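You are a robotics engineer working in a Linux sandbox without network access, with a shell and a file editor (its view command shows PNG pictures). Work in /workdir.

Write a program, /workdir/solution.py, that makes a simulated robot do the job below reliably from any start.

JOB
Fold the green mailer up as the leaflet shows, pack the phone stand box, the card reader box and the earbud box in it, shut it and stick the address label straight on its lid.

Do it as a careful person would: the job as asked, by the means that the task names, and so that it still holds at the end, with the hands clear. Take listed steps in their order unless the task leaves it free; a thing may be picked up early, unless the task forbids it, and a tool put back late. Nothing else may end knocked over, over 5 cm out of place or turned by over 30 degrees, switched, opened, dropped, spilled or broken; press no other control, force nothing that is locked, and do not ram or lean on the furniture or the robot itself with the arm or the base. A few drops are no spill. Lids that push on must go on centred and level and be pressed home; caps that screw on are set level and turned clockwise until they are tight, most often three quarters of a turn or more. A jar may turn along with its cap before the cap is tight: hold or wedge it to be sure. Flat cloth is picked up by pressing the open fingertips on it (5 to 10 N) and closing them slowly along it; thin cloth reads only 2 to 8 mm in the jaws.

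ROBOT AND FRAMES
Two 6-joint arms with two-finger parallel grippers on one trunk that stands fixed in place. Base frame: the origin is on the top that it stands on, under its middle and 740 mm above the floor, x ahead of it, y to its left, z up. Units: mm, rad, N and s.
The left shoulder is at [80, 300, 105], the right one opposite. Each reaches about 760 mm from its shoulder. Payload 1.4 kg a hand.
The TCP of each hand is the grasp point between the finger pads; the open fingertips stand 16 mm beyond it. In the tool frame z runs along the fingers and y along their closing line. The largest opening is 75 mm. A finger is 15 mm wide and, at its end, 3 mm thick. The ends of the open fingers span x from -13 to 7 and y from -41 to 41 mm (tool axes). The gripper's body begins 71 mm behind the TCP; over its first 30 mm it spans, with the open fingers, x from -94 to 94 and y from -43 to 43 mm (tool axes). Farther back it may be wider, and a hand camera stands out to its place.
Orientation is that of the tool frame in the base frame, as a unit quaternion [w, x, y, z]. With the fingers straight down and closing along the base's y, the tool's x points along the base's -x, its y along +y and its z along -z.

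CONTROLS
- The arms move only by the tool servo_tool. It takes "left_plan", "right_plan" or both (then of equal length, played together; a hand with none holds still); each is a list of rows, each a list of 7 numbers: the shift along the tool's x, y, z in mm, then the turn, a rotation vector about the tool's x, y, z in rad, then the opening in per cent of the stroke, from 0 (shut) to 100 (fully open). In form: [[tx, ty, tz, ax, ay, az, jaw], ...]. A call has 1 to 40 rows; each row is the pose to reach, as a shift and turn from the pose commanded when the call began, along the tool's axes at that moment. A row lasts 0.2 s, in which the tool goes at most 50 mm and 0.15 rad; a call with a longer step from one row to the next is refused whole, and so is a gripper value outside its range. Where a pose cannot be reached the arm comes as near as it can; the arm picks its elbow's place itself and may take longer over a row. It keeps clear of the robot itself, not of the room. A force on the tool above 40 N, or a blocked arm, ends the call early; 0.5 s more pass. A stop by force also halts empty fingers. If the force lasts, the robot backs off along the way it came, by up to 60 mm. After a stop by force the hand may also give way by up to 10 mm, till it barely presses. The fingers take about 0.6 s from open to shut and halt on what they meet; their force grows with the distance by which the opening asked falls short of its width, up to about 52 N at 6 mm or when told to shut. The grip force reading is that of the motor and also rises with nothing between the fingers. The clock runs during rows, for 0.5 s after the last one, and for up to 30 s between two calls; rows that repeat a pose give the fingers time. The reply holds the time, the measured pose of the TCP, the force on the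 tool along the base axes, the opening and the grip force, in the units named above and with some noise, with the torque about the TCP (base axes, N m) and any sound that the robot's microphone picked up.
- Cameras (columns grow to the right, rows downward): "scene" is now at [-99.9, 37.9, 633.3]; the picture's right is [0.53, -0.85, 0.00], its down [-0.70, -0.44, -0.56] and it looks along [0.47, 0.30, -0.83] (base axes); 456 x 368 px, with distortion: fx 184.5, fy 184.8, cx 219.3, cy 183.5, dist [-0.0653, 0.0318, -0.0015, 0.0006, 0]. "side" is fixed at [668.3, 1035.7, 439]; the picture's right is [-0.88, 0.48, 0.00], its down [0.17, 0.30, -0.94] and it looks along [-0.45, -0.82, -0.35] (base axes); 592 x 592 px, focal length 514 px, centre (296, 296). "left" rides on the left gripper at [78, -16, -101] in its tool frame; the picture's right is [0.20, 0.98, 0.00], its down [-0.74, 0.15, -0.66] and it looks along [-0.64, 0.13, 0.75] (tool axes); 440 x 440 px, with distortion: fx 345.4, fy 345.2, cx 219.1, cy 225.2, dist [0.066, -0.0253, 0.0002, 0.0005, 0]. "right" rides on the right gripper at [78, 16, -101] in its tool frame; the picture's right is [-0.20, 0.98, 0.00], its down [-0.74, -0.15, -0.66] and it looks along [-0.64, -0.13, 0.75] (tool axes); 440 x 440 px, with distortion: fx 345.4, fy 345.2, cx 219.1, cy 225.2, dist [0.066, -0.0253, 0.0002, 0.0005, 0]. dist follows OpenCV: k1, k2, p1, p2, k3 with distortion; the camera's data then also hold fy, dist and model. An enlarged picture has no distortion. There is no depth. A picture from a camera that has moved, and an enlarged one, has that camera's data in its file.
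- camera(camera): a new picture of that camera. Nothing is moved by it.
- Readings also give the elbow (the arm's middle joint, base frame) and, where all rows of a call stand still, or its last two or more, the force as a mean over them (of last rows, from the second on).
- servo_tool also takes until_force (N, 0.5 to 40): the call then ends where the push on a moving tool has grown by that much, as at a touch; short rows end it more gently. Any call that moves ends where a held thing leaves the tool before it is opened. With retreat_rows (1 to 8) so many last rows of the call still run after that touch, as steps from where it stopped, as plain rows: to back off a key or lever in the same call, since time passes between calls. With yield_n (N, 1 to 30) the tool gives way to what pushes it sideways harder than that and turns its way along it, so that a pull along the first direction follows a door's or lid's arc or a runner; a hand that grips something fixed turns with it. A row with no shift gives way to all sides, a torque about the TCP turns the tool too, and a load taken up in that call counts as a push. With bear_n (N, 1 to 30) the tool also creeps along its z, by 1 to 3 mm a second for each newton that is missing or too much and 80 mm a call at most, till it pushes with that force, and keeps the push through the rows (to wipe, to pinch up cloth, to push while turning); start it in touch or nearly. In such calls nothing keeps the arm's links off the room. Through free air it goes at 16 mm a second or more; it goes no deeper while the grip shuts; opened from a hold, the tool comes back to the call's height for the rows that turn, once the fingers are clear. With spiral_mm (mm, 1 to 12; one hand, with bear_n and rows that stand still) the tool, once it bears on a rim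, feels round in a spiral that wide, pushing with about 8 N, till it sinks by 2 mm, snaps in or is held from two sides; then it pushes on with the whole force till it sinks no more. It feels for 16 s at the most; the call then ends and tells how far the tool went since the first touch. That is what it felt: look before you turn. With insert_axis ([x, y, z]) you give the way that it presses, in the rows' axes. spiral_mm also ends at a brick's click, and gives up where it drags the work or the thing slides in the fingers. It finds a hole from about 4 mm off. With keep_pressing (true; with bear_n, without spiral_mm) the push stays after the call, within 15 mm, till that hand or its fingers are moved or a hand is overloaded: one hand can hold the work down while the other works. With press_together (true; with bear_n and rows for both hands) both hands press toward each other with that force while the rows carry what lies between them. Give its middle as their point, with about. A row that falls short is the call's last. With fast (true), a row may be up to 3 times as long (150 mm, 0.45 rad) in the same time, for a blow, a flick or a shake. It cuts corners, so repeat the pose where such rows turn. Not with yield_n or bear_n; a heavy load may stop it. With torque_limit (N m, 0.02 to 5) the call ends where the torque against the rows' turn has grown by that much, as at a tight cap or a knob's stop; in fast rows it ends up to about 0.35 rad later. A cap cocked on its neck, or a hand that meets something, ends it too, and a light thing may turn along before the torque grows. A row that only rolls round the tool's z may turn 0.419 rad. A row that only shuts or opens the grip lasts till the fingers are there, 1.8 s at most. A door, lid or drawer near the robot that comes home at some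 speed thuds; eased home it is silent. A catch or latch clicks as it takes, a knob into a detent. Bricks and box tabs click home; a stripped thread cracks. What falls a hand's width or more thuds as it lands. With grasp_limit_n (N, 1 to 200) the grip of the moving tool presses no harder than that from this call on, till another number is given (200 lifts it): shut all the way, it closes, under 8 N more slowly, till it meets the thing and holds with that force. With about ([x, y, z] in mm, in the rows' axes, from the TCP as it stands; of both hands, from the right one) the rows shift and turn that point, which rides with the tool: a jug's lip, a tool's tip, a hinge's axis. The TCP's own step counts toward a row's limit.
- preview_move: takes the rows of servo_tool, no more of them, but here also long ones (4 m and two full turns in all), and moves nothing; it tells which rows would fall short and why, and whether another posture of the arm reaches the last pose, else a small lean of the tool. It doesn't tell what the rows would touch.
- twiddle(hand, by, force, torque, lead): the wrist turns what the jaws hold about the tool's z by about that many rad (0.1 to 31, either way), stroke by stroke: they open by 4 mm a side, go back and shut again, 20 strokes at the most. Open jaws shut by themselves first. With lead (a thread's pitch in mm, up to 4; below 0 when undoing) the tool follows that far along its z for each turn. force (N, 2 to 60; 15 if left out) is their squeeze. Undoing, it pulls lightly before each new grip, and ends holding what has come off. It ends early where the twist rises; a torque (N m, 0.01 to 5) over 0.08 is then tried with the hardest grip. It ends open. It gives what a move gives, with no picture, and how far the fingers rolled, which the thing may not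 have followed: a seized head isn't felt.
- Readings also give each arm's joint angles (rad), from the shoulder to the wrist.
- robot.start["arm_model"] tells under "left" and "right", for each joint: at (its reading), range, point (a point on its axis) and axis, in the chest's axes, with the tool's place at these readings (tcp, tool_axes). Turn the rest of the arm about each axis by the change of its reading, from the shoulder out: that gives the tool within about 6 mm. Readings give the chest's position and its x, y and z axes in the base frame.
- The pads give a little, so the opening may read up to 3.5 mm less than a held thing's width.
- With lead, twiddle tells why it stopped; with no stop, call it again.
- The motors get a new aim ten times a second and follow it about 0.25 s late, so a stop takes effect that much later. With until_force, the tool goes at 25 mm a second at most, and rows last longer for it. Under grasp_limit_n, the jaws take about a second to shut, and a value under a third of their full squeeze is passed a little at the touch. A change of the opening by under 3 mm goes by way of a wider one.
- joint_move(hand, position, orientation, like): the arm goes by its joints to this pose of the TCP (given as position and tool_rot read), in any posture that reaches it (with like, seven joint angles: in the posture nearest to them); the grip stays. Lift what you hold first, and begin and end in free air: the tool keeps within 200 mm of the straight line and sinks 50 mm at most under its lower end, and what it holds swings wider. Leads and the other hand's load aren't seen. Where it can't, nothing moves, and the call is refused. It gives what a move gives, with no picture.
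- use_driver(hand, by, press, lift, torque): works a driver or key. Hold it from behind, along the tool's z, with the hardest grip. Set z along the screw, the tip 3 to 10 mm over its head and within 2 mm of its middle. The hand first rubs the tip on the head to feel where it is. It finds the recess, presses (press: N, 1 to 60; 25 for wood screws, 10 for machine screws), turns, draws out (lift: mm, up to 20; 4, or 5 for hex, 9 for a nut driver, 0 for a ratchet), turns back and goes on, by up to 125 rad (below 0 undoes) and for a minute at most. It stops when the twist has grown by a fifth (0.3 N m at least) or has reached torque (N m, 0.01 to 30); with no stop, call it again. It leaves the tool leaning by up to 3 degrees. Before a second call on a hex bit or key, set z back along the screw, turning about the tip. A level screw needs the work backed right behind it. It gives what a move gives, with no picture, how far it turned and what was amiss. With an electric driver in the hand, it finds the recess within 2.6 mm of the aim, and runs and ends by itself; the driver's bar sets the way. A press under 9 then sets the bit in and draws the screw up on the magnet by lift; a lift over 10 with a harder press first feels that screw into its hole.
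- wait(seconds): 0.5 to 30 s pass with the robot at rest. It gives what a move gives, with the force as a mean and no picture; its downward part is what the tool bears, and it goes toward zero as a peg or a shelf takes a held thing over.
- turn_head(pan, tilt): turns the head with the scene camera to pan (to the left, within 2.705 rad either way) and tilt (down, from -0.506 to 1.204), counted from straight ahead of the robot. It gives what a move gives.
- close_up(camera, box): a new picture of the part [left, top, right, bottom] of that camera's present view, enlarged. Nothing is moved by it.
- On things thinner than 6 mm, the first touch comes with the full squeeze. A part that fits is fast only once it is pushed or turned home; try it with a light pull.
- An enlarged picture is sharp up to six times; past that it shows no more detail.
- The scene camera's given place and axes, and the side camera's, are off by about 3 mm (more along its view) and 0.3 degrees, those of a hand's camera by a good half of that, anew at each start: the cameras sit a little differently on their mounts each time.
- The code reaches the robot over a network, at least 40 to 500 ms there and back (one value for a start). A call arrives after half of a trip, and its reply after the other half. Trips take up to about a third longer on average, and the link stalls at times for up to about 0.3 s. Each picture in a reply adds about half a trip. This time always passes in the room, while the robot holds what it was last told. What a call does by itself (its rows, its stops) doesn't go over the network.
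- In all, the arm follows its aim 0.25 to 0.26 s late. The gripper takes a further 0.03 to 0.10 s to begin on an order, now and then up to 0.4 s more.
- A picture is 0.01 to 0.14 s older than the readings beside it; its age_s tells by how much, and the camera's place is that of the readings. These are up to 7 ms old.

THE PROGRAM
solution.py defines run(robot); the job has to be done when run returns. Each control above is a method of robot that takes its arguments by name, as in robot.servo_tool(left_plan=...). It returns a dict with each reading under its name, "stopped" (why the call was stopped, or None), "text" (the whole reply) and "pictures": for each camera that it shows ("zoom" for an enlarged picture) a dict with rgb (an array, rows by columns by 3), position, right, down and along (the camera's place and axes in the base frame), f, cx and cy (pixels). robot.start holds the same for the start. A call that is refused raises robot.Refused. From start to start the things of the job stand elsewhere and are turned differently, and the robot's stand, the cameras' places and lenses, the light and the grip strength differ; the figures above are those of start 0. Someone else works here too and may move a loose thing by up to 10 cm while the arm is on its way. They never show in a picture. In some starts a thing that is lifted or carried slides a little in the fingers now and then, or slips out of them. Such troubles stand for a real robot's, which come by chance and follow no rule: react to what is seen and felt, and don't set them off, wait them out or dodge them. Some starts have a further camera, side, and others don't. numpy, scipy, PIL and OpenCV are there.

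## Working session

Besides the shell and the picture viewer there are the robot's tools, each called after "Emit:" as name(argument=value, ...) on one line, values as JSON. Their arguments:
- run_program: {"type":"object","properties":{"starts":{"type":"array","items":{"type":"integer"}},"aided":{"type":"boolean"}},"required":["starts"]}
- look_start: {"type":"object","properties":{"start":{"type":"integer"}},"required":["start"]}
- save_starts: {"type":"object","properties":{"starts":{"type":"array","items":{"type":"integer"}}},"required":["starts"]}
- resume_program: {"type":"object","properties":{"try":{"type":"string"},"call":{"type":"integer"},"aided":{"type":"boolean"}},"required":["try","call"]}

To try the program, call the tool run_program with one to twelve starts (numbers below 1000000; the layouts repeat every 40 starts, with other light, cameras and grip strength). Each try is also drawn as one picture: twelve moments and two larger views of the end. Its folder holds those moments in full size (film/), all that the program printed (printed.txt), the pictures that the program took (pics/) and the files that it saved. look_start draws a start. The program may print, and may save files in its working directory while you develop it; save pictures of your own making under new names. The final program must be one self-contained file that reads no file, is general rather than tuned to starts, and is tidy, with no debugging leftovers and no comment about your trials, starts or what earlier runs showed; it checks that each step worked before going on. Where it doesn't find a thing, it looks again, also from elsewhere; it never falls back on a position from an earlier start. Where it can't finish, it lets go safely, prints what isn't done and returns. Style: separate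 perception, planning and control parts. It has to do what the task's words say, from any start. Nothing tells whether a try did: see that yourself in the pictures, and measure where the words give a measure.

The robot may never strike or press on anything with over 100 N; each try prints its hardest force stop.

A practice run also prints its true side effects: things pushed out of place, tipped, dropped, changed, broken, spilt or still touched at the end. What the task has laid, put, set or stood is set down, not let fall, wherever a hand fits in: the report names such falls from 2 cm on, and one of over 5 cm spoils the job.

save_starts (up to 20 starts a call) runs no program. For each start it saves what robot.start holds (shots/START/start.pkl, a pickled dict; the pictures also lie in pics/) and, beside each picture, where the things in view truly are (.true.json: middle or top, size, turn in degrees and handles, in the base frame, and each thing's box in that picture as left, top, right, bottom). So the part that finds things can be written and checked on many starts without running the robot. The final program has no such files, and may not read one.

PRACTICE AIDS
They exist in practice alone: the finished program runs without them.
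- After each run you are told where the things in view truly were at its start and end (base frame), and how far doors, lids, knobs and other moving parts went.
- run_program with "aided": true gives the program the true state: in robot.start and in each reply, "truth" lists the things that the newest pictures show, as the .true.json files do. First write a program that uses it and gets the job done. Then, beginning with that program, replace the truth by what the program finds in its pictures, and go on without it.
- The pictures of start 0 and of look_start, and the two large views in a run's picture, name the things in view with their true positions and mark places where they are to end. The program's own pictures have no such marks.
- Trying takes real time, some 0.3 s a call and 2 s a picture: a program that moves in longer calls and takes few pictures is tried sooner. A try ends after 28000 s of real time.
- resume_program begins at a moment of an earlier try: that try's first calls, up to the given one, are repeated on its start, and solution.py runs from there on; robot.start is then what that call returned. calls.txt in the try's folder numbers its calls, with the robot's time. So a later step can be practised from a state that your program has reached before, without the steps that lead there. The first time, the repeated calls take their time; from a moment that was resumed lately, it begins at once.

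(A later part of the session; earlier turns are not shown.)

```bash
cd /workdir; d=$(ls -d runs/* | tail -1); echo $d; sed -n '/^  near/,$p' $d/log.txt | cut -c1-200 | tail -90
```

```text
runs/081_start25
  near [ -24 -173   79] e [0 0 0] f0 l0.0 w26.7 g0 [2 0 0] M[-2 -1] y-1 t0 be+=83
   [ -24 -154   84] e [0 3 1] f3 l-3.4 w26.7 g0 [-1 -2 -2] M[-2 -1] y-1 t0 be+=83 outer-=56
   [ -25 -117   97] e [-1 -1 -2] f2 l0.1 w26.7 g0 [-1 -4 -3] M[-1  0] y-1 t0 be+=84 outer-=81
  down [-23 104  36] e [ 3  0 -2] f0 l0.0 w1.9 g58 [-4  1 12] M[-3  0] y-1 t1 be+=83 fe-=88 outer-=80 top-=2 inner-=22 wing-=-3
   [-32 -93  94] e [-8 -7 -1] f0 l3.4 w38.4 g0 [-1 -6  1] M[-3  0] y-1 t0 be+=83 fe-=90 outer-=89 top-=8 inner-=37 wing-=-6
   [-34 -77  89] e [-10  -3   3] f4 l3.8 w47.0 g0 [-1 -2  6] M[-3  0] y-1 t0 be+=83 outer+=2 fe-=90 outer-=90 top-=13 inner-=56 wing-=-5
   [-32 -69  74] e [-8 -2  1] f7 l0.5 w47.3 g1 [-2 -4  4] M[-3  0] y-1 t0 be+=83 outer+=5 fe-=90 outer-=90 top-=13 inner-=86 wing-=-3
   [-30 -72  60] e [-6 -5 -2] f7 l-3.8 w41.7 g2 [-3 -2  2] M[-2  1] y-1 t0 be+=83 outer+=7 fe-=90 outer-=90 top-=14 inner-=108
   [-30 -74  50] e [-6 -3 -1] f5 l-2.8 w35.2 g1 [-2 -2  2] M[-2  1] y-1 t0 be+=83 fe-=90 outer-=90 top-=13 inner-=122
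   [-29 -82  43] e [-5 -4  0] f4 l-3.5 w26.1 g1 [-3 -3  0] M[-2  1] y-1 t0 be+=83 fe-=90 be-=90 outer-=90 top-=13 inner-=138
  STOP stopped in row 1 (left hand): the held thing left the tool; the comman
   [-29 -88  41] e [-5 -2  2] f3 l-1.0 w17.3 g1 [ 0 -1 -1] M[-2  1] y-1 t0 be+=83 fe-=90 outer-=90 top-=34 inner-=130
  squeeze [-28 -92  39] e [-4  1  5] f0 l0.0 w14.6 g9 [-1 -3  4] M[-2  1] y-1 t0 be+=83 fe-=90 outer-=90 top-=40 inner-=129
  squeeze [ -24 -101   23] e [ 0 -1 -1] f20 l0.0 w15.5 g1 [ 3 -3 21] M[-2  1] y-1 t0 fe+=56 be+=83 outer+=10 inner+=62 fe-=90 be-=90 outer-=90 top-=58 inner-=117
  squeeze [ -24 -101   22] e [ 1 -1 -2] f24 l0.0 w15.5 g2 [ 2 -3 20] M[-2  1] y-1 t0 fe+=56 be+=83 outer+=10 inner+=62 fe-=90 be-=90 outer-=90 top-=64 inner-=111
  squeeze [ -24 -101   21] e [ 1 -1 -2] f30 l0.0 w15.5 g1 [ 1  0 22] M[-2  1] y-1 t0 fe+=56 be+=83 outer+=10 inner+=62 fe-=90 be-=90 outer-=90 top-=69 inner-=106
  squeeze [ -25 -104   21] e [ 0 -4 -2] f30 l4.0 w16.7 g8 [ 1 -2 19] M[-2  1] y-1 t0 fe+=56 be+=83 outer+=10 inner+=62 fe-=90 be-=90 outer-=90 top-=70 inner-=106
  squeeze [ -25 -104   21] e [ 0 -4 -2] f30 l8.0 w14.7 g0 [ 2  0 20] M[-2  1] y-1 t0 fe+=56 be+=83 outer+=10 inner+=62 fe-=90 be-=90 outer-=90 top-=68 inner-=110
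  squeeze [ -25 -104   21] e [ 0 -4 -2] f30 l8.0 w14.7 g1 [ 3  1 20] M[-2  1] y-1 t0 fe+=56 be+=83 outer+=10 inner+=62 fe-=90 be-=90 outer-=90 top-=68 inner-=109
  squeeze [ -25 -105   20] e [ 0 -6 -3] f35 l8.0 w14.7 g1 [ 0  1 22] M[-2  1] y-1 t0 fe+=56 be+=83 outer+=10 inner+=62 fe-=90 be-=90 outer-=90 top-=69 inner-=109
  squeeze [ -25 -102   20] e [ 0 -2 -3] f35 l4.0 w14.7 g0 [ 3  3 20] M[-2  1] y-1 t0 fe+=56 be+=83 outer+=10 inner+=62 fe-=90 be-=90 outer-=90 top-=70 inner-=108
  squeeze [ -25 -100   21] e [ 0 -1 -2] f35 l0.0 w14.6 g0 [ 4  3 20] M[-2  1] y-1 t0 fe+=56 be+=83 outer+=10 inner+=62 fe-=90 be-=90 outer-=90 top-=70 inner-=108
  squeeze [ -24 -101   20] e [ 0 -2 -3] f35 l-3.0 w14.6 g0 [ 2  3 22] M[-2  1] y-1 t0 fe+=56 be+=83 outer+=10 inner+=62 fe-=90 be-=90 outer-=90 top-=70 inner-=107
  squeeze [ -24 -101   20] e [ 0 -2 -3] f35 l-3.0 w14.7 g0 [ 3  3 22] M[-2  1] y-1 t0 fe+=56 be+=83 outer+=10 inner+=62 fe-=90 be-=90 outer-=90 top-=70 inner-=107
  squeeze [ -24 -102   19] e [ 0 -2 -4] f45 l-3.0 w14.6 g0 [ 2  1 23] M[-2  1] y-1 t0 fe+=56 be+=83 outer+=10 inner+=62 fe-=90 be-=90 outer-=90 top-=70 inner-=107
  squeeze [ -24 -103   17] e [ 0 -4 -6] f53 l-3.0 w14.6 g0 [ 1  2 24] M[-2  1] y-1 t0 fe+=56 be+=83 outer+=10 inner+=62 fe-=90 be-=90 outer-=90 top-=70 inner-=107
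  squeeze [ -24 -104   16] e [ 0 -4 -7] f59 l-3.0 w14.6 g0 [ 2  2 27] M[-2  1] y-1 t0 fe+=56 be+=83 outer+=10 inner+=62 fe-=90 be-=90 outer-=90 top-=70 inner-=107
  squeeze [ -24 -107   16] e [ 1 -8 -7] f59 l1.0 w14.9 g2 [ 0 -3 30] M[-2  1] y-1 t0 fe+=56 be+=83 outer+=10 inner+=62 fe-=90 be-=90 outer-=90 top-=70 inner-=107
  squeeze [ -25 -108   17] e [ 0 -8 -6] f59 l5.0 w16.9 g11 [-1 -3 29] M[-2  1] y-1 t0 fe+=56 be+=83 outer+=10 inner+=62 fe-=90 be-=90 outer-=90 top-=70 inner-=108
  squeeze [ -24 -108   16] e [ 1 -8 -7] f59 l9.0 w15.4 g13 [ 0 -3 28] M[-3  1] y-1 t0 fe+=56 be+=83 outer+=10 inner+=62 fe-=90 be-=90 outer-=90 top-=69 inner-=109
  squeeze [ -24 -109   16] e [ 1 -9 -7] f59 l12.0 w16.2 g13 [-2 -3 27] M[-3  1] y-1 t0 fe+=56 be+=83 outer+=10 inner+=62 fe-=90 be-=90 outer-=90 top-=70 inner-=110
  squeeze [ -24 -109   16] e [ 1 -9 -7] f59 l12.0 w16.2 g13 [-2 -1 28] M[-3  1] y-1 t0 fe+=56 be+=83 outer+=10 inner+=62 fe-=90 be-=90 outer-=90 top-=70 inner-=110
  STOP stopped in row 6 (left hand): the held thing left the tool; the comman
  STOP stopped in row 4 (left hand): the force on the tool passed its limit a
  squeeze [ -26 -101   22] e [-1 -2 -2] f59 l8.0 w15.4 g0 [ 0 -1 16] M[-3  1] y-1 t0 fe+=56 be+=84 outer+=10 inner+=62 fe-=90 be-=90 outer-=90 top-=69 inner-=109
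  STOP stopped in row 9 (left hand): the force on the tool passed its limit a
  squeeze [-27 -99  23] e [-2  1  0] f59 l4.0 w14.8 g0 [ 2 -1 17] M[-3  1] y-1 t0 fe+=56 be+=84 outer+=10 inner+=62 fe-=90 be-=90 outer-=90 top-=70 inner-=109
  STOP stopped in row 9 (left hand): the force on the tool passed its limit a
  squeeze [-27 -98  23] e [-2  2 -1] f59 l0.0 w14.8 g0 [ 1 -1 17] M[-4  1] y-1 t0 fe+=56 be+=84 outer+=10 inner+=62 fe-=90 be-=90 outer-=90 top-=70 inner-=109
  STOP stopped in row 9 (left hand): the force on the tool passed its limit a
  squeeze [-27 -98  23] e [-3  2  0] f59 l-4.0 w14.8 g0 [ 2 -3 17] M[-4  1] y-1 t0 fe+=56 be+=84 outer+=10 inner+=62 fe-=90 be-=90 outer-=90 top-=70 inner-=109
  squeeze [ -26 -104   16] e [-1 -4 -7] f59 l-4.0 w14.7 g0 [ 6  6 37] M[-4  1] y-1 t0 fe+=56 be+=84 outer+=10 inner+=62 fe-=90 be-=90 outer-=90 top-=70 inner-=109
  squeeze [ -26 -104   17] e [-2 -4 -6] f53 l-4.0 w14.7 g0 [ 6  3 32] M[-4  1] y-1 t0 fe+=56 be+=84 outer+=10 inner+=62 fe-=90 be-=90 outer-=90 top-=70 inner-=109
  squeeze [ -26 -108   17] e [-1 -8 -6] f53 l1.0 w15.3 g1 [ 0 -3 37] M[-5  0] y-1 t0 fe+=56 be+=84 outer+=10 inner+=62 fe-=90 be-=90 outer-=90 top-=70 inner-=108
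  squeeze [ -27 -109   17] e [-2 -9 -6] f53 l6.0 w17.4 g12 [ 0 -4 34] M[-5  0] y-1 t0 fe+=56 be+=84 outer+=10 inner+=62 fe-=90 be-=90 outer-=90 top-=70 inner-=109
  squeeze [ -27 -109   17] e [-2 -9 -6] f53 l11.0 w17.8 g14 [ 0 -4 37] M[-5  1] y0 t0 fe+=56 be+=84 outer+=10 inner+=62 fe-=90 be-=90 outer-=90 top-=69 inner-=109
  squeeze [ -27 -110   17] e [ -2 -10  -6] f53 l14.0 w16.6 g21 [ 2 -3 34] M[-5  1] y0 t0 fe+=56 be+=84 outer+=10 inner+=62 fe-=90 be-=90 outer-=90 top-=70 inner-=110
  squeeze [ -27 -110   17] e [ -2 -10  -6] f53 l14.0 w16.6 g20 [ 2 -3 34] M[-5  1] y0 t0 fe+=56 be+=84 outer+=10 inner+=62 fe-=90 be-=90 outer-=90 top-=70 inner-=110
  squeeze [ -27 -110   18] e [ -3 -10  -5] f41 l14.0 w16.6 g20 [ 1  1 27] M[-5  1] y0 t0 fe+=56 be+=84 outer+=10 inner+=62 fe-=90 be-=90 outer-=90 top-=70 inner-=110
  squeeze [ -27 -109   20] e [-3 -9 -3] f33 l14.0 w16.6 g19 [ 1  0 24] M[-5  1] y0 t0 fe+=56 be+=84 outer+=10 inner+=62 fe-=90 be-=90 outer-=90 top-=70 inner-=110
  squeeze [ -28 -109   21] e [-3 -9 -2] f29 l14.0 w16.4 g19 [ 1 -1 24] M[-5  1] y0 t0 fe+=56 be+=84 outer+=10 inner+=62 fe-=90 be-=90 outer-=90 top-=71 inner-=109
  STOP stopped in row 8 (left hand): the held thing left the tool; the comman
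  STOP stopped in row 2 (left hand): the held thing left the tool; the comman
  squeeze [ -28 -103   22] e [-3 -3 -1] f29 l9.0 w15.3 g1 [ 2  4 16] M[-5  1] y-1 t0 fe+=56 be+=84 outer+=10 inner+=62 fe-=90 be-=90 outer-=90 top-=68 inner-=110
  squeeze [ -28 -100   22] e [-3  0 -1] f29 l4.0 w15.3 g1 [ 2  4 17] M[-5  1] y-1 t0 fe+=56 be+=84 outer+=10 inner+=62 fe-=90 be-=90 outer-=90 top-=69 inner-=105
  squeeze [-28 -99  23] e [-3  1 -1] f29 l-1.0 w15.2 g0 [ 1  3 17] M[-5  1] y-1 t0 fe+=56 be+=84 outer+=10 inner+=62 fe-=90 be-=90 outer-=90 top-=70 inner-=103
  squeeze [-27 -98  23] e [-3  2  0] f29 l-6.0 w15.2 g0 [ 2  2 16] M[-5  1] y-1 t0 fe+=56 be+=84 outer+=10 inner+=62 fe-=90 be-=90 outer-=89 top-=71 inner-=102
   see80 left True 59/70 err [-4  1] -0.3 t0 0.3s inner-=81~8(73)
   see81 scene True 147/174 err [0 1] -0.5 t0 0.2s inner-=83~8(72)
lock_side: the tabs did not click
Traceback (most recent call last):
  File "solution.py", line 3232, in do
    try: s.attempt(f,*a,tries=tries)
         ~~~~~~~~~^^^^^^^^^^^^^^^^^^
  File "solution.py", line 2859, in attempt
    return step(*args)
  File "solution.py", line 3090, in lock_side
    raise Trouble("the tabs did not click")
<run_path>.Trouble: the tabs did not click
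```

```bash
cd /workdir; for r in 076 077 078 079; do echo == $r; sed -n '/squeeze/,$p' runs/${r}_start25/log.txt | grep -v "^   see\|PLAN" | cut -c1-190 | sed 's/M\[.*t[0-9] //; s/fe+=[0-9]* //; s/be+=[0-9]* //; s/outer+=[0-9]* //; s/inner+=[0-9]* //' | head -24; done; cat dev/e_exp.py | head -70
```

```text
== 076
  squeeze [-32 -93  42] e [-8  1  8] f0 l0.0 w16.8 g12 [ 5 -1  6] fe-=90 outer-=90 top-=29 inner-=133 wing-=-2
STATE squeezed call 575 front ear-=90.0 back ear-=90.1 outer-=90.4 top-=31.5 inner-=131.8 w16.4 g10 [-4.  4.  4.] Y80.67 z8.99
STATE press call 581 front ear-=90.0 back ear-=89.9 outer-=90.3 top-=54.5 inner-=120.9 w12.7 g1 [ 1.  0. 16.] Y92.39 z4.67
STATE free call 583 front ear-=89.7 back ear-=89.7 outer-=90.1 top-=59.1 inner-=116.8 w12.7 g1 [ 2. -1. 15.] Y92.68 z4.21
peek 5
cam at [ 89. 128.  95.]
STATE f40 j0 l4  call 588 front=85.7 back=83.2 lid=-1.2 front ear-=89.8 back ear-=89.8 outer-=90.2 top-=70.2 inner-=109.8 w9.5 g6 [ 3. -1. 17.] Y96.84 z2.85
STATE f40 j0 l7  call 590 front=85.7 back=83.2 lid=-1.2 front ear-=89.6 back ear-=89.6 outer-=90.0 top-=70.6 inner-=109.4 w9.5 g7 [ 2. -1. 17.] Y96.83 z2.83
STATE f40 j0 l10  call 592 front=85.7 back=83.2 lid=-1.2 front ear-=89.6 back ear-=89.6 outer-=90.0 top-=71.0 inner-=109.1 w9.5 g7 [ 1. -1. 16.] Y96.93 z2.78
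STATE f40 j0 l14  call 594 front=85.7 back=83.3 lid=-1.2 front ear-=89.6 back ear-=89.6 outer-=90.0 top-=71.1 inner-=109.0 w9.3 g10 [ 1. -1. 17.] Y96.92 z2.77
STATE f40 j0 l20  call 596 front=85.7 back=83.3 lid=-1.2 front ear-=89.7 back ear-=89.7 outer-=90.1 top-=71.1 inner-=109.0 w8.9 g21 [ 3. -1. 16.] Y96.92 z2.76
STATE f40 j0 l30  call 598 front=85.7 back=83.3 lid=-1.2 front ear-=89.7 back ear-=89.7 outer-=90.1 top-=71.1 inner-=109.0 w8.8 g28 [ 2.  0. 13.] Y96.92 z2.76
STATE f40 j0 l50  call 600 front=85.7 back=83.3 lid=-1.2 front ear-=89.8 back ear-=89.8 outer-=90.2 top-=71.0 inner-=109.1 w8.3 g57 [ 3. -1. 16.] Y96.92 z2.76
STATE f40 j0 l20  call 604 front=85.7 back=83.3 lid=-1.2 front ear-=89.7 back ear-=89.7 outer-=90.1 top-=71.2 inner-=108.9 w9.1 g25 [ 3.  1. 17.] Y96.92 z2.75
STATE f40 j0 l10  call 606 front=85.7 back=83.3 lid=-1.2 front ear-=89.6 back ear-=89.6 outer-=90.0 top-=71.4 inner-=108.7 w9.0 g12 [ 3. -1. 16.] Y96.91 z2.74
STATE f40 j0 l4  call 608 front=85.7 back=83.3 lid=-1.2 front ear-=89.6 back ear-=89.6 outer-=90.0 top-=71.7 inner-=108.4 w9.4 g6 [-1. -0. 15.] Y96.90 z2.71
  SOUND heard: click, click
STATE f40 j22 l30  call 610 front=85.4 back=83.7 lid=-1.2 front ear-=89.5 back ear-=89.6 outer-=89.6 top-=80.4 inner-=98.9 w22.3 g0 [ 2. -2. 16.] Y95.73 z1.76
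STATE f30 j22 l30  call 614 front=85.4 back=83.7 lid=-1.2 front ear-=89.5 back ear-=89.7 outer-=89.6 top-=80.4 inner-=98.9 w22.3 g0 [-1. -2. 15.] Y95.73 z1.76
STATE f24 j22 l30  call 616 front=85.4 back=83.7 lid=-1.2 front ear-=89.5 back ear-=89.7 outer-=89.6 top-=80.4 inner-=98.9 w22.3 g0 [ 1. -3. 12.] Y95.73 z1.76
STATE f18 j22 l30  call 618 front=85.4 back=83.7 lid=-1.2 front ear-=89.5 back ear-=89.7 outer-=89.6 top-=80.4 inner-=98.9 w22.3 g0 [-3. -1.  8.] Y95.73 z1.76
STATE f12 j22 l30  call 620 front=85.4 back=83.7 lid=-1.2 front ear-=89.5 back ear-=89.7 outer-=89.6 top-=80.4 inner-=98.9 w22.2 g0 [ 3. -1.  5.] Y95.73 z1.76
STATE f6 j22 l30  call 622 front=85.4 back=83.7 lid=-1.2 front ear-=89.5 back ear-=89.7 outer-=89.6 top-=80.4 inner-=98.9 w22.2 g0 [-3.  0.  0.] Y95.73 z1.76
STATE f0 j22 l30  call 626 front=85.4 back=83.7 lid=-1.2 front ear-=89.5 back ear-=89.7 outer-=89.6 top-=80.4 inner-=98.9 w22.3 g0 [-0. -0. -2.] Y95.73 z1.76
== 077
  squeeze [-27 -91  40] e [-3  3  5] f0 l0.0 w17.0 g9 [ 3 -4  4] fe-=90 be-=90 outer-=90 top-=32 inner-=132
  squeeze [-29 -95  25] e [ -5  -1 -10] f22 l0.0 w12.6 g4 [-1  7 10] fe-=90 outer-=90 top-=54 inner-=121
  squeeze [-28 -94  24] e [ -4   0 -11] f30 l0.0 w13.4 g0 [-1  0 19] fe-=90 outer-=90 top-=56 inner-=118
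  squeeze [-28 -95  21] e [ -4  -2 -14] f36 l0.0 w13.4 g1 [ 0  1 23] fe-=90 outer-=90 top-=58 inner-=116
  squeeze [-29 -98  21] e [ -5  -4 -14] f40 l4.0 w8.4 g34 [ 0 -1 23] fe-=90 outer-=90 top-=60 inner-=119
  squeeze [-29 -96  20] e [ -5  -2 -15] f40 l4.0 w14.6 g0 [ 0 -1 23] fe-=90 outer-=90 top-=72 inner-=103
  squeeze [-29 -96  19] e [ -5  -2 -16] f46 l7.0 w13.3 g5 [ 0 -1 24] fe-=90 outer-=90 top-=71 inner-=104
  squeeze [-27 -97  18] e [ -3  -4 -17] f46 l7.0 w15.7 g0 [-2  0 23] fe-=90 outer-=90 top-=71 inner-=104
  squeeze [-27 -97  16] e [ -3  -3 -18] f52 l7.0 w13.0 g4 [-1  1 26] fe-=90 be-=91 outer-=90 top-=69 inner-=106
  squeeze [-26 -98  16] e [ -2  -4 -18] f52 l7.0 w14.6 g1 [-2  0 26] fe-=90 outer-=90 top-=70 inner-=105
  squeeze [-27 -96  20] e [ -3  -2 -14] f38 l7.0 w8.7 g37 [-1 -2 22] fe-=90 outer-=90 top-=78 inner-=102
  SOUND heard: click, click
  squeeze [-27 -95  19] e [ -3  -2 -15] f38 l7.0 w14.5 g0 [-3  2 21] fe-=90 outer-=90 top-=82 inner-=99
  TRUE fe-=90 be-=90 outer-=90 top-=82 inner-=98
DONE roll- call 579 t=1133 [314. -22.] -161 front=85 back=90 tuck=2 fe-=90 be-=90 outer-=89 top-=81 inner-=99
  feel -1.4
  down [  1 -37   2] e [ 1 -7 -4] f0 l0.0 w0.1 g44 [ 1 -2 23] be+=82
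   [ -4 123  43] e [-31  -7  22] f0 l-23.5 w0.0 g44 [4 3 0] be+=82
   [ -5 123  44] e [-31  -7  23] f0 l-23.7 w0.0 g44 [4 2 0] be+=82
   [-12 111  46] e [-30  -4  24] f0 l-10.8 w0.0 g44 [4 0 1] be+=82
   [-12 107  48] e [-30  -8  26] f0 l-14.6 w0.0 g44 [ 6 -1 -1] fe+=59
   [-18  93  48] e [-32  -5  27] f0 l-0.5 w0.0 g44 [ 5  0 -2] be+=105
   [-17  76  48] e [-32  -6  28] f0 l10.8 w0.0 g44 [ 4 -1  0] be+=126
   [-11  69  49] e [-26 -13  29] f5 l2.0 w0.0 g44 [3 0 1] be+=123
== 078
  squeeze [-26 -91  45] e [-2  3 11] f0 l0.0 w14.4 g11 [ 1 -6  4] fe-=90 outer-=90 top-=35 inner-=130
  squeeze [-26 -92  37] e [-2  2  3] f22 l0.0 w13.3 g6 [-1  1  0] fe-=90 outer-=90 top-=44 inner-=126
  squeeze [-25 -92  36] e [-1  2  2] f32 l0.0 w13.2 g5 [-1  2  0] fe-=90 outer-=90 top-=45 inner-=126
  STOP stopped in row 5 (left hand): the held thing left the tool; the comman
  squeeze [-24 -93  27] e [ 0  1 -8] f42 l0.0 w13.1 g4 [-2  3  7] fe-=90 outer-=90 top-=49 inner-=125
  squeeze [-22 -95  24] e [  2  -1 -11] f44 l12.0 w8.5 g21 [-3  1  4] fe-=90 outer-=90 top-=58 inner-=121
  squeeze [-15 -97  19] e [  9  -3 -15] f44 l12.0 w14.7 g1 [-1 -1  2] fe-=90 outer-=90 top-=57 inner-=121
  squeeze [-15 -95  20] e [  9  -1 -15] f44 l16.0 w8.2 g32 [-1 -1  4] fe-=90 outer-=90 top-=58 inner-=121
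  squeeze [-15 -96  19] e [  9  -2 -15] f44 l16.0 w15.6 g0 [-1 -1  4] fe-=90 outer-=90 top-=58 inner-=119
  squeeze [-15 -96  19] e [  9  -2 -16] f50 l20.0 w8.6 g22 [0 4 8] fe-=90 outer-=90 top-=59 inner-=121
  squeeze [-14 -94  19] e [ 10   0 -16] f50 l20.0 w14.3 g0 [-1  3  7] fe-=90 outer-=90 top-=58 inner-=117
  squeeze [-14 -95  20] e [ 10  -1 -15] f38 l12.0 w9.0 g10 [-1 -1  0] fe-=90 outer-=90 top-=61 inner-=119
  squeeze [-13 -98  19] e [ 11  -4 -15] f38 l12.0 w14.9 g1 [-1 -2  0] fe-=90 outer-=90 top-=59 inner-=120
  squeeze [-13 -96  18] e [ 11  -2 -16] f56 l25.0 w8.5 g38 [-1  3 12] fe-=90 outer-=90 top-=60 inner-=120
  squeeze [-14 -94  18] e [ 10   0 -16] f56 l25.0 w15.5 g0 [-1  0 11] fe-=90 outer-=90 top-=59 inner-=115
  squeeze [-14 -96  19] e [ 10  -2 -16] f46 l16.0 w8.4 g30 [0 0 3] fe-=90 outer-=90 top-=61 inner-=118
  squeeze [-14 -96  18] e [ 10  -2 -16] f46 l16.0 w14.7 g0 [-1 -1  3] fe-=90 outer-=90 top-=60 inner-=116
  squeeze [-13 -97  17] e [ 11  -3 -17] f62 l30.0 w8.6 g26 [ 0  3 16] fe-=90 outer-=90 top-=61 inner-=118
  squeeze [-13 -94  18] e [ 11   0 -17] f62 l30.0 w14.4 g0 [ 0  2 13] fe-=90 outer-=90 top-=62 inner-=112
  squeeze [-14 -97  18] e [ 10  -3 -17] f42 l20.0 w8.6 g37 [-1 -1  3] fe-=90 outer-=90 top-=65 inner-=115
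  squeeze [-13 -96  18] e [ 11  -2 -16] f42 l20.0 w14.6 g0 [-1  0  4] fe-=90 outer-=90 top-=64 inner-=113
lock_side: the tabs did not click
Traceback (most recent call last):
  File "solution.py", line 3221, in do
== 079
  squeeze [-29 -92  39] e [-5  2  5] f0 l0.0 w15.5 g10 [0 1 3] fe-=90 be-=90 outer-=90 top-=36 inner-=130
  squeeze [-28 -97  24] e [ -4  -3 -11] f18 l20.0 w17.2 g2 [ 2 -4 16] fe-=90 be-=90 outer-=90 top-=58 inner-=120
  squeeze [-28 -98  22] e [ -4  -4 -12] f25 l20.0 w15.2 g2 [ 2 -3 18] fe-=90 be-=90 outer-=90 top-=68 inner-=112
  squeeze [-26 -97  22] e [ -2  -4 -12] f30 l20.0 w15.2 g2 [ 0 -1 19] fe-=90 be-=90 outer-=90 top-=69 inner-=111
  squeeze [-27 -96  22] e [ -3  -3 -12] f30 l12.0 w12.5 g7 [-1 -4 19] fe-=90 be-=90 outer-=90 top-=69 inner-=111
  squeeze [-28 -94  22] e [ -4   0 -13] f30 l12.0 w15.9 g8 [ 0 -4 17] fe-=90 be-=90 outer-=90 top-=71 inner-=104
  squeeze [-28 -94  22] e [ -4   0 -13] f30 l20.0 w15.8 g6 [ 0 -5 17] fe-=90 be-=90 outer-=90 top-=71 inner-=104
  squeeze [-28 -94  21] e [ -4   0 -13] f36 l20.0 w15.7 g6 [ 1 -4 22] fe-=90 be-=90 outer-=90 top-=71 inner-=104
  squeeze [-27 -94  21] e [ -3  -1 -14] f36 l16.0 w13.4 g12 [-2 -5 21] fe-=90 be-=90 outer-=90 top-=70 inner-=106
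  squeeze [-27 -93  21] e [ -3   0 -13] f36 l16.0 w16.5 g5 [ 0 -3 22] fe-=90 be-=90 outer-=89 top-=73 inner-=100
  squeeze [-27 -93  21] e [ -3   0 -13] f36 l25.0 w16.5 g5 [-1 -3 22] fe-=90 be-=90 outer-=89 top-=73 inner-=100
  squeeze [-27 -96  19] e [ -3  -2 -15] f42 l25.0 w16.5 g4 [ 1  0 24] fe-=90 be-=90 outer-=89 top-=73 inner-=100
  squeeze [-27 -94  18] e [ -3   0 -16] f42 l20.0 w14.2 g16 [ 0 -5 22] fe-=90 be-=90 outer-=90 top-=72 inner-=102
  squeeze [-27 -95  19] e [ -3  -1 -15] f42 l20.0 w14.6 g1 [ 0 -2 24] fe-=90 be-=90 outer-=90 top-=72 inner-=103
  squeeze [-27 -95  19] e [ -3  -1 -15] f42 l18.0 w14.6 g1 [ 1 -1 23] fe-=90 be-=90 outer-=90 top-=72 inner-=102
  squeeze [-27 -94  19] e [ -3   0 -16] f42 l12.0 w14.3 g8 [ 1 -2 23] fe-=90 be-=90 outer-=90 top-=71 inner-=103
  squeeze [-27 -93  19] e [ -3   1 -16] f42 l12.0 w18.2 g12 [ 2  0 23] fe-=90 be-=90 outer-=89 top-=78 inner-=92
  squeeze [-27 -93  19] e [ -3   1 -16] f42 l30.0 w17.9 g12 [ 2 -1 23] fe-=90 be-=90 outer-=89 top-=78 inner-=92
  squeeze [-27 -94  17] e [ -3   0 -17] f53 l30.0 w17.7 g9 [ 2  4 25] fe-=90 be-=90 outer-=89 top-=78 inner-=92
  squeeze [-27 -95  16] e [ -3  -1 -19] f62 l30.0 w17.6 g9 [ 1  0 28] fe-=90 be-=90 outer-=89 top-=78 inner-=92
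  squeeze [-26 -95  15] e [ -2  -1 -19] f67 l30.0 w17.6 g9 [ 1  4 34] fe-=90 be-=90 outer-=89 top-=78 inner-=92
  squeeze [-27 -95  16] e [ -3  -2 -19] f67 l25.0 w16.9 g22 [-1  1 35] fe-=90 be-=90 outer-=90 top-=76 inner-=94
  squeeze [-27 -96  15] e [ -3  -2 -19] f67 l25.0 w16.8 g20 [ 0  0 34] fe-=90 be-=90 outer-=90 top-=76 inner-=94
  squeeze [-27 -96  15] e [ -3  -2 -19] f67 l24.0 w16.5 g19 [ 0 -1 35] fe-=90 be-=90 outer-=90 top-=76 inner-=95
def foot(R,tag):
    o,t,i=np.radians(np.cumsum([R.tr[TN[n+tag]]['now'] for n in ('outer','top','inner')]))
    return 103.24+65.07*np.cos(o)+6.8*np.cos(t)+66*np.cos(i), 1.5+65.07*np.sin(o)+6.8*np.sin(t)+66*np.sin(i)
def zoom(self,cam,P,half,name):
    R=self.robot; c=View(self.arms.take(R.camera(camera=cam))['pictures'][cam]); uv=c.project(np.array(P,float)); k=c.f[0]*half/apply(inv(c.pose),P)[2]
    try: r=self.arms.take(R.close_up(camera=cam,box=[int(uv[0]-k),int(uv[1]-k),int(uv[0]+k),int(uv[1]+k)])); self.save(r['pictures']['zoom'],name); dump(r['pictures']['zoom'],name+'.pkl')
    except R.Refused as e: print('refused',cam,uv,k)
def peek(self,H,aim,want,balls,dist=(190,260)):
    mount=self.arms[H].mount; kin=self.arms[H].kin; rng=self.rng; n=6000
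    turned=ANY_AXES[rng.integers(len(ANY_AXES),size=n)]; sight=unit(mount[:3,:3]@[0,-0.2,1]); good=-(turned@sight)@unit(want); turned=turned[good>0.9]; good=good[good>0.9]
    T=poses_at(turned,np.tile(aim,(len(turned),1)),mount[:3,3]+rng.uniform(*dist,(len(turned),1))*sight)
    q=kin.solve(T)[0]; c=arm_balls(kin,q,FULL); m=(kin.slack(T)>0.1)&(np.minimum(clearance(c,self.room.solids(self.angles)),robot_clearance(kin,c,balls))>=10)
    q,good=q[m],good[m]; print('peek',len(q))
    if not len(q): return False
    try: self.travel(*[[(H,q[i],FULL)] for i in np.argsort(-good)[:6]])
    except Trouble as e: print(e); return False
    print('cam at',np.round(apply(inv(self.room.place),(self.arms[H].pose@mount)[:3,3]))); return True
def xroll(self, plan, tag):
    hand, arm, (*rolling, squeeze, press, loose, off) = plan.hand, self.arms[plan.hand], plan.stations
    self.snapping=False
    self.prepare(plan)
    self.follow(hand, rolling[:3], 5)
    if not self.holding:
        down = plan.holder[0]
        self.holding = down.press
        self.check(self.arms.move({self.holder: [self.goal(down, -share * down.press * EZ, 0) for share in (0.5, 1)]}, step=5, turn=0.06, hold=2))
    self.follow(hand, rolling[3:], 12)
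    self.step(hand, [self.goal(squeeze), Goal(opening=0)], step=4, hold=3, grasp_limit_n=14)
    self.trace(hand, squeeze, 0, 0)
    R=self.robot; s=SIDES[tag]; H=other(hand); M=self.room.place
    def full(name):
        self.arms.take(R.camera(camera='scene'))
        print('STATE',name,'call',R.n,' '.join('%s=%s'%(n,R.tr[t]['now']) for n,t in TN.items() if t in R.last and (n[-1] not in '+-' or n[-1]==tag) and n[:4] not in ('wing','tuck')),'w%.1f g%.0f'%(arm.opening,arm.grip),np.round(arm.force),'Y%.2f z%.2f'%foot(R,tag))
    self.eyes.turn_head(apply(M,(0,s*95,30))); full('squeezed')
    T = shift(-16 * EZ) @ self.goal(squeeze).pose
    self.arms.move({hand:[Goal(T, 13)]}, step=3, hold=2)
    for force in (22,30,36):
        T = shift(EZ * (apply(arm.pose, PALM) - apply(T, PALM))) @ T
        why = self.arms.move({hand: [Goal(T, 13, force=-force * EZ, spot=PALM)]}, hold=4, grasp_limit_n=12)
    full('press'); self.let_go(); full('free')
    A=side_at(self.angles,tag,90,180); self.angles=A
    aim=apply(M,(30,s*96,4)); ok=peek(self,H,aim,M[:3,:3]@(0.1,-s*1,0.9),[self.balls(hand)])
    def z(n):
        if ok: zoom(self,H,aim,32,n)
    z('w13')
    for force,jaw,lim in ((40,0,4),(40,0,7),(40,0,10),(40,0,14),(40,0,20),(40,0,30),(40,0,50),(40,0,20),(40,0,10),(40,0,4),(40,22,30),(30,22,30),(24,22,30),(18,22,30),(12,22,30),(6,22,30),(0,22,30),(-10,22,30)):
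        why=self.arms.move({hand: [Goal(T, jaw, force=-force * EZ, spot=PALM)]}, hold=8, grasp_limit_n=lim); full('f%d j%d l%d %s'%(force,jaw,lim,'stop' if why else ''))
        if (force,jaw,lim) in ((40,0,50),(40,22,30),(6,22,30)): z('f%dj%d'%(force,jaw))
    raise Exception('end')
X.roll=xroll
def main(robot):
    c=X.get(robot,1)
    c.arms.move({h:[Goal(shift(70*EZ)@c.arms[h].aim)] for h in HANDS},step=10)
    c.expect({'back':55,'outer+':11,'inner+':62,'front ear+':57,'back ear+':35,'front':85},3,flat_pose(287,60,np.radians(-30)),slip=2); c.look()
    for k in range(3):
        if c.angles['back ear+']<68: c.do('again%d'%k,c.turn_ear,'back ear+',tries=2,go_on=True)
    c.do('roll-',c.lock_side,'-',tries=1)
```

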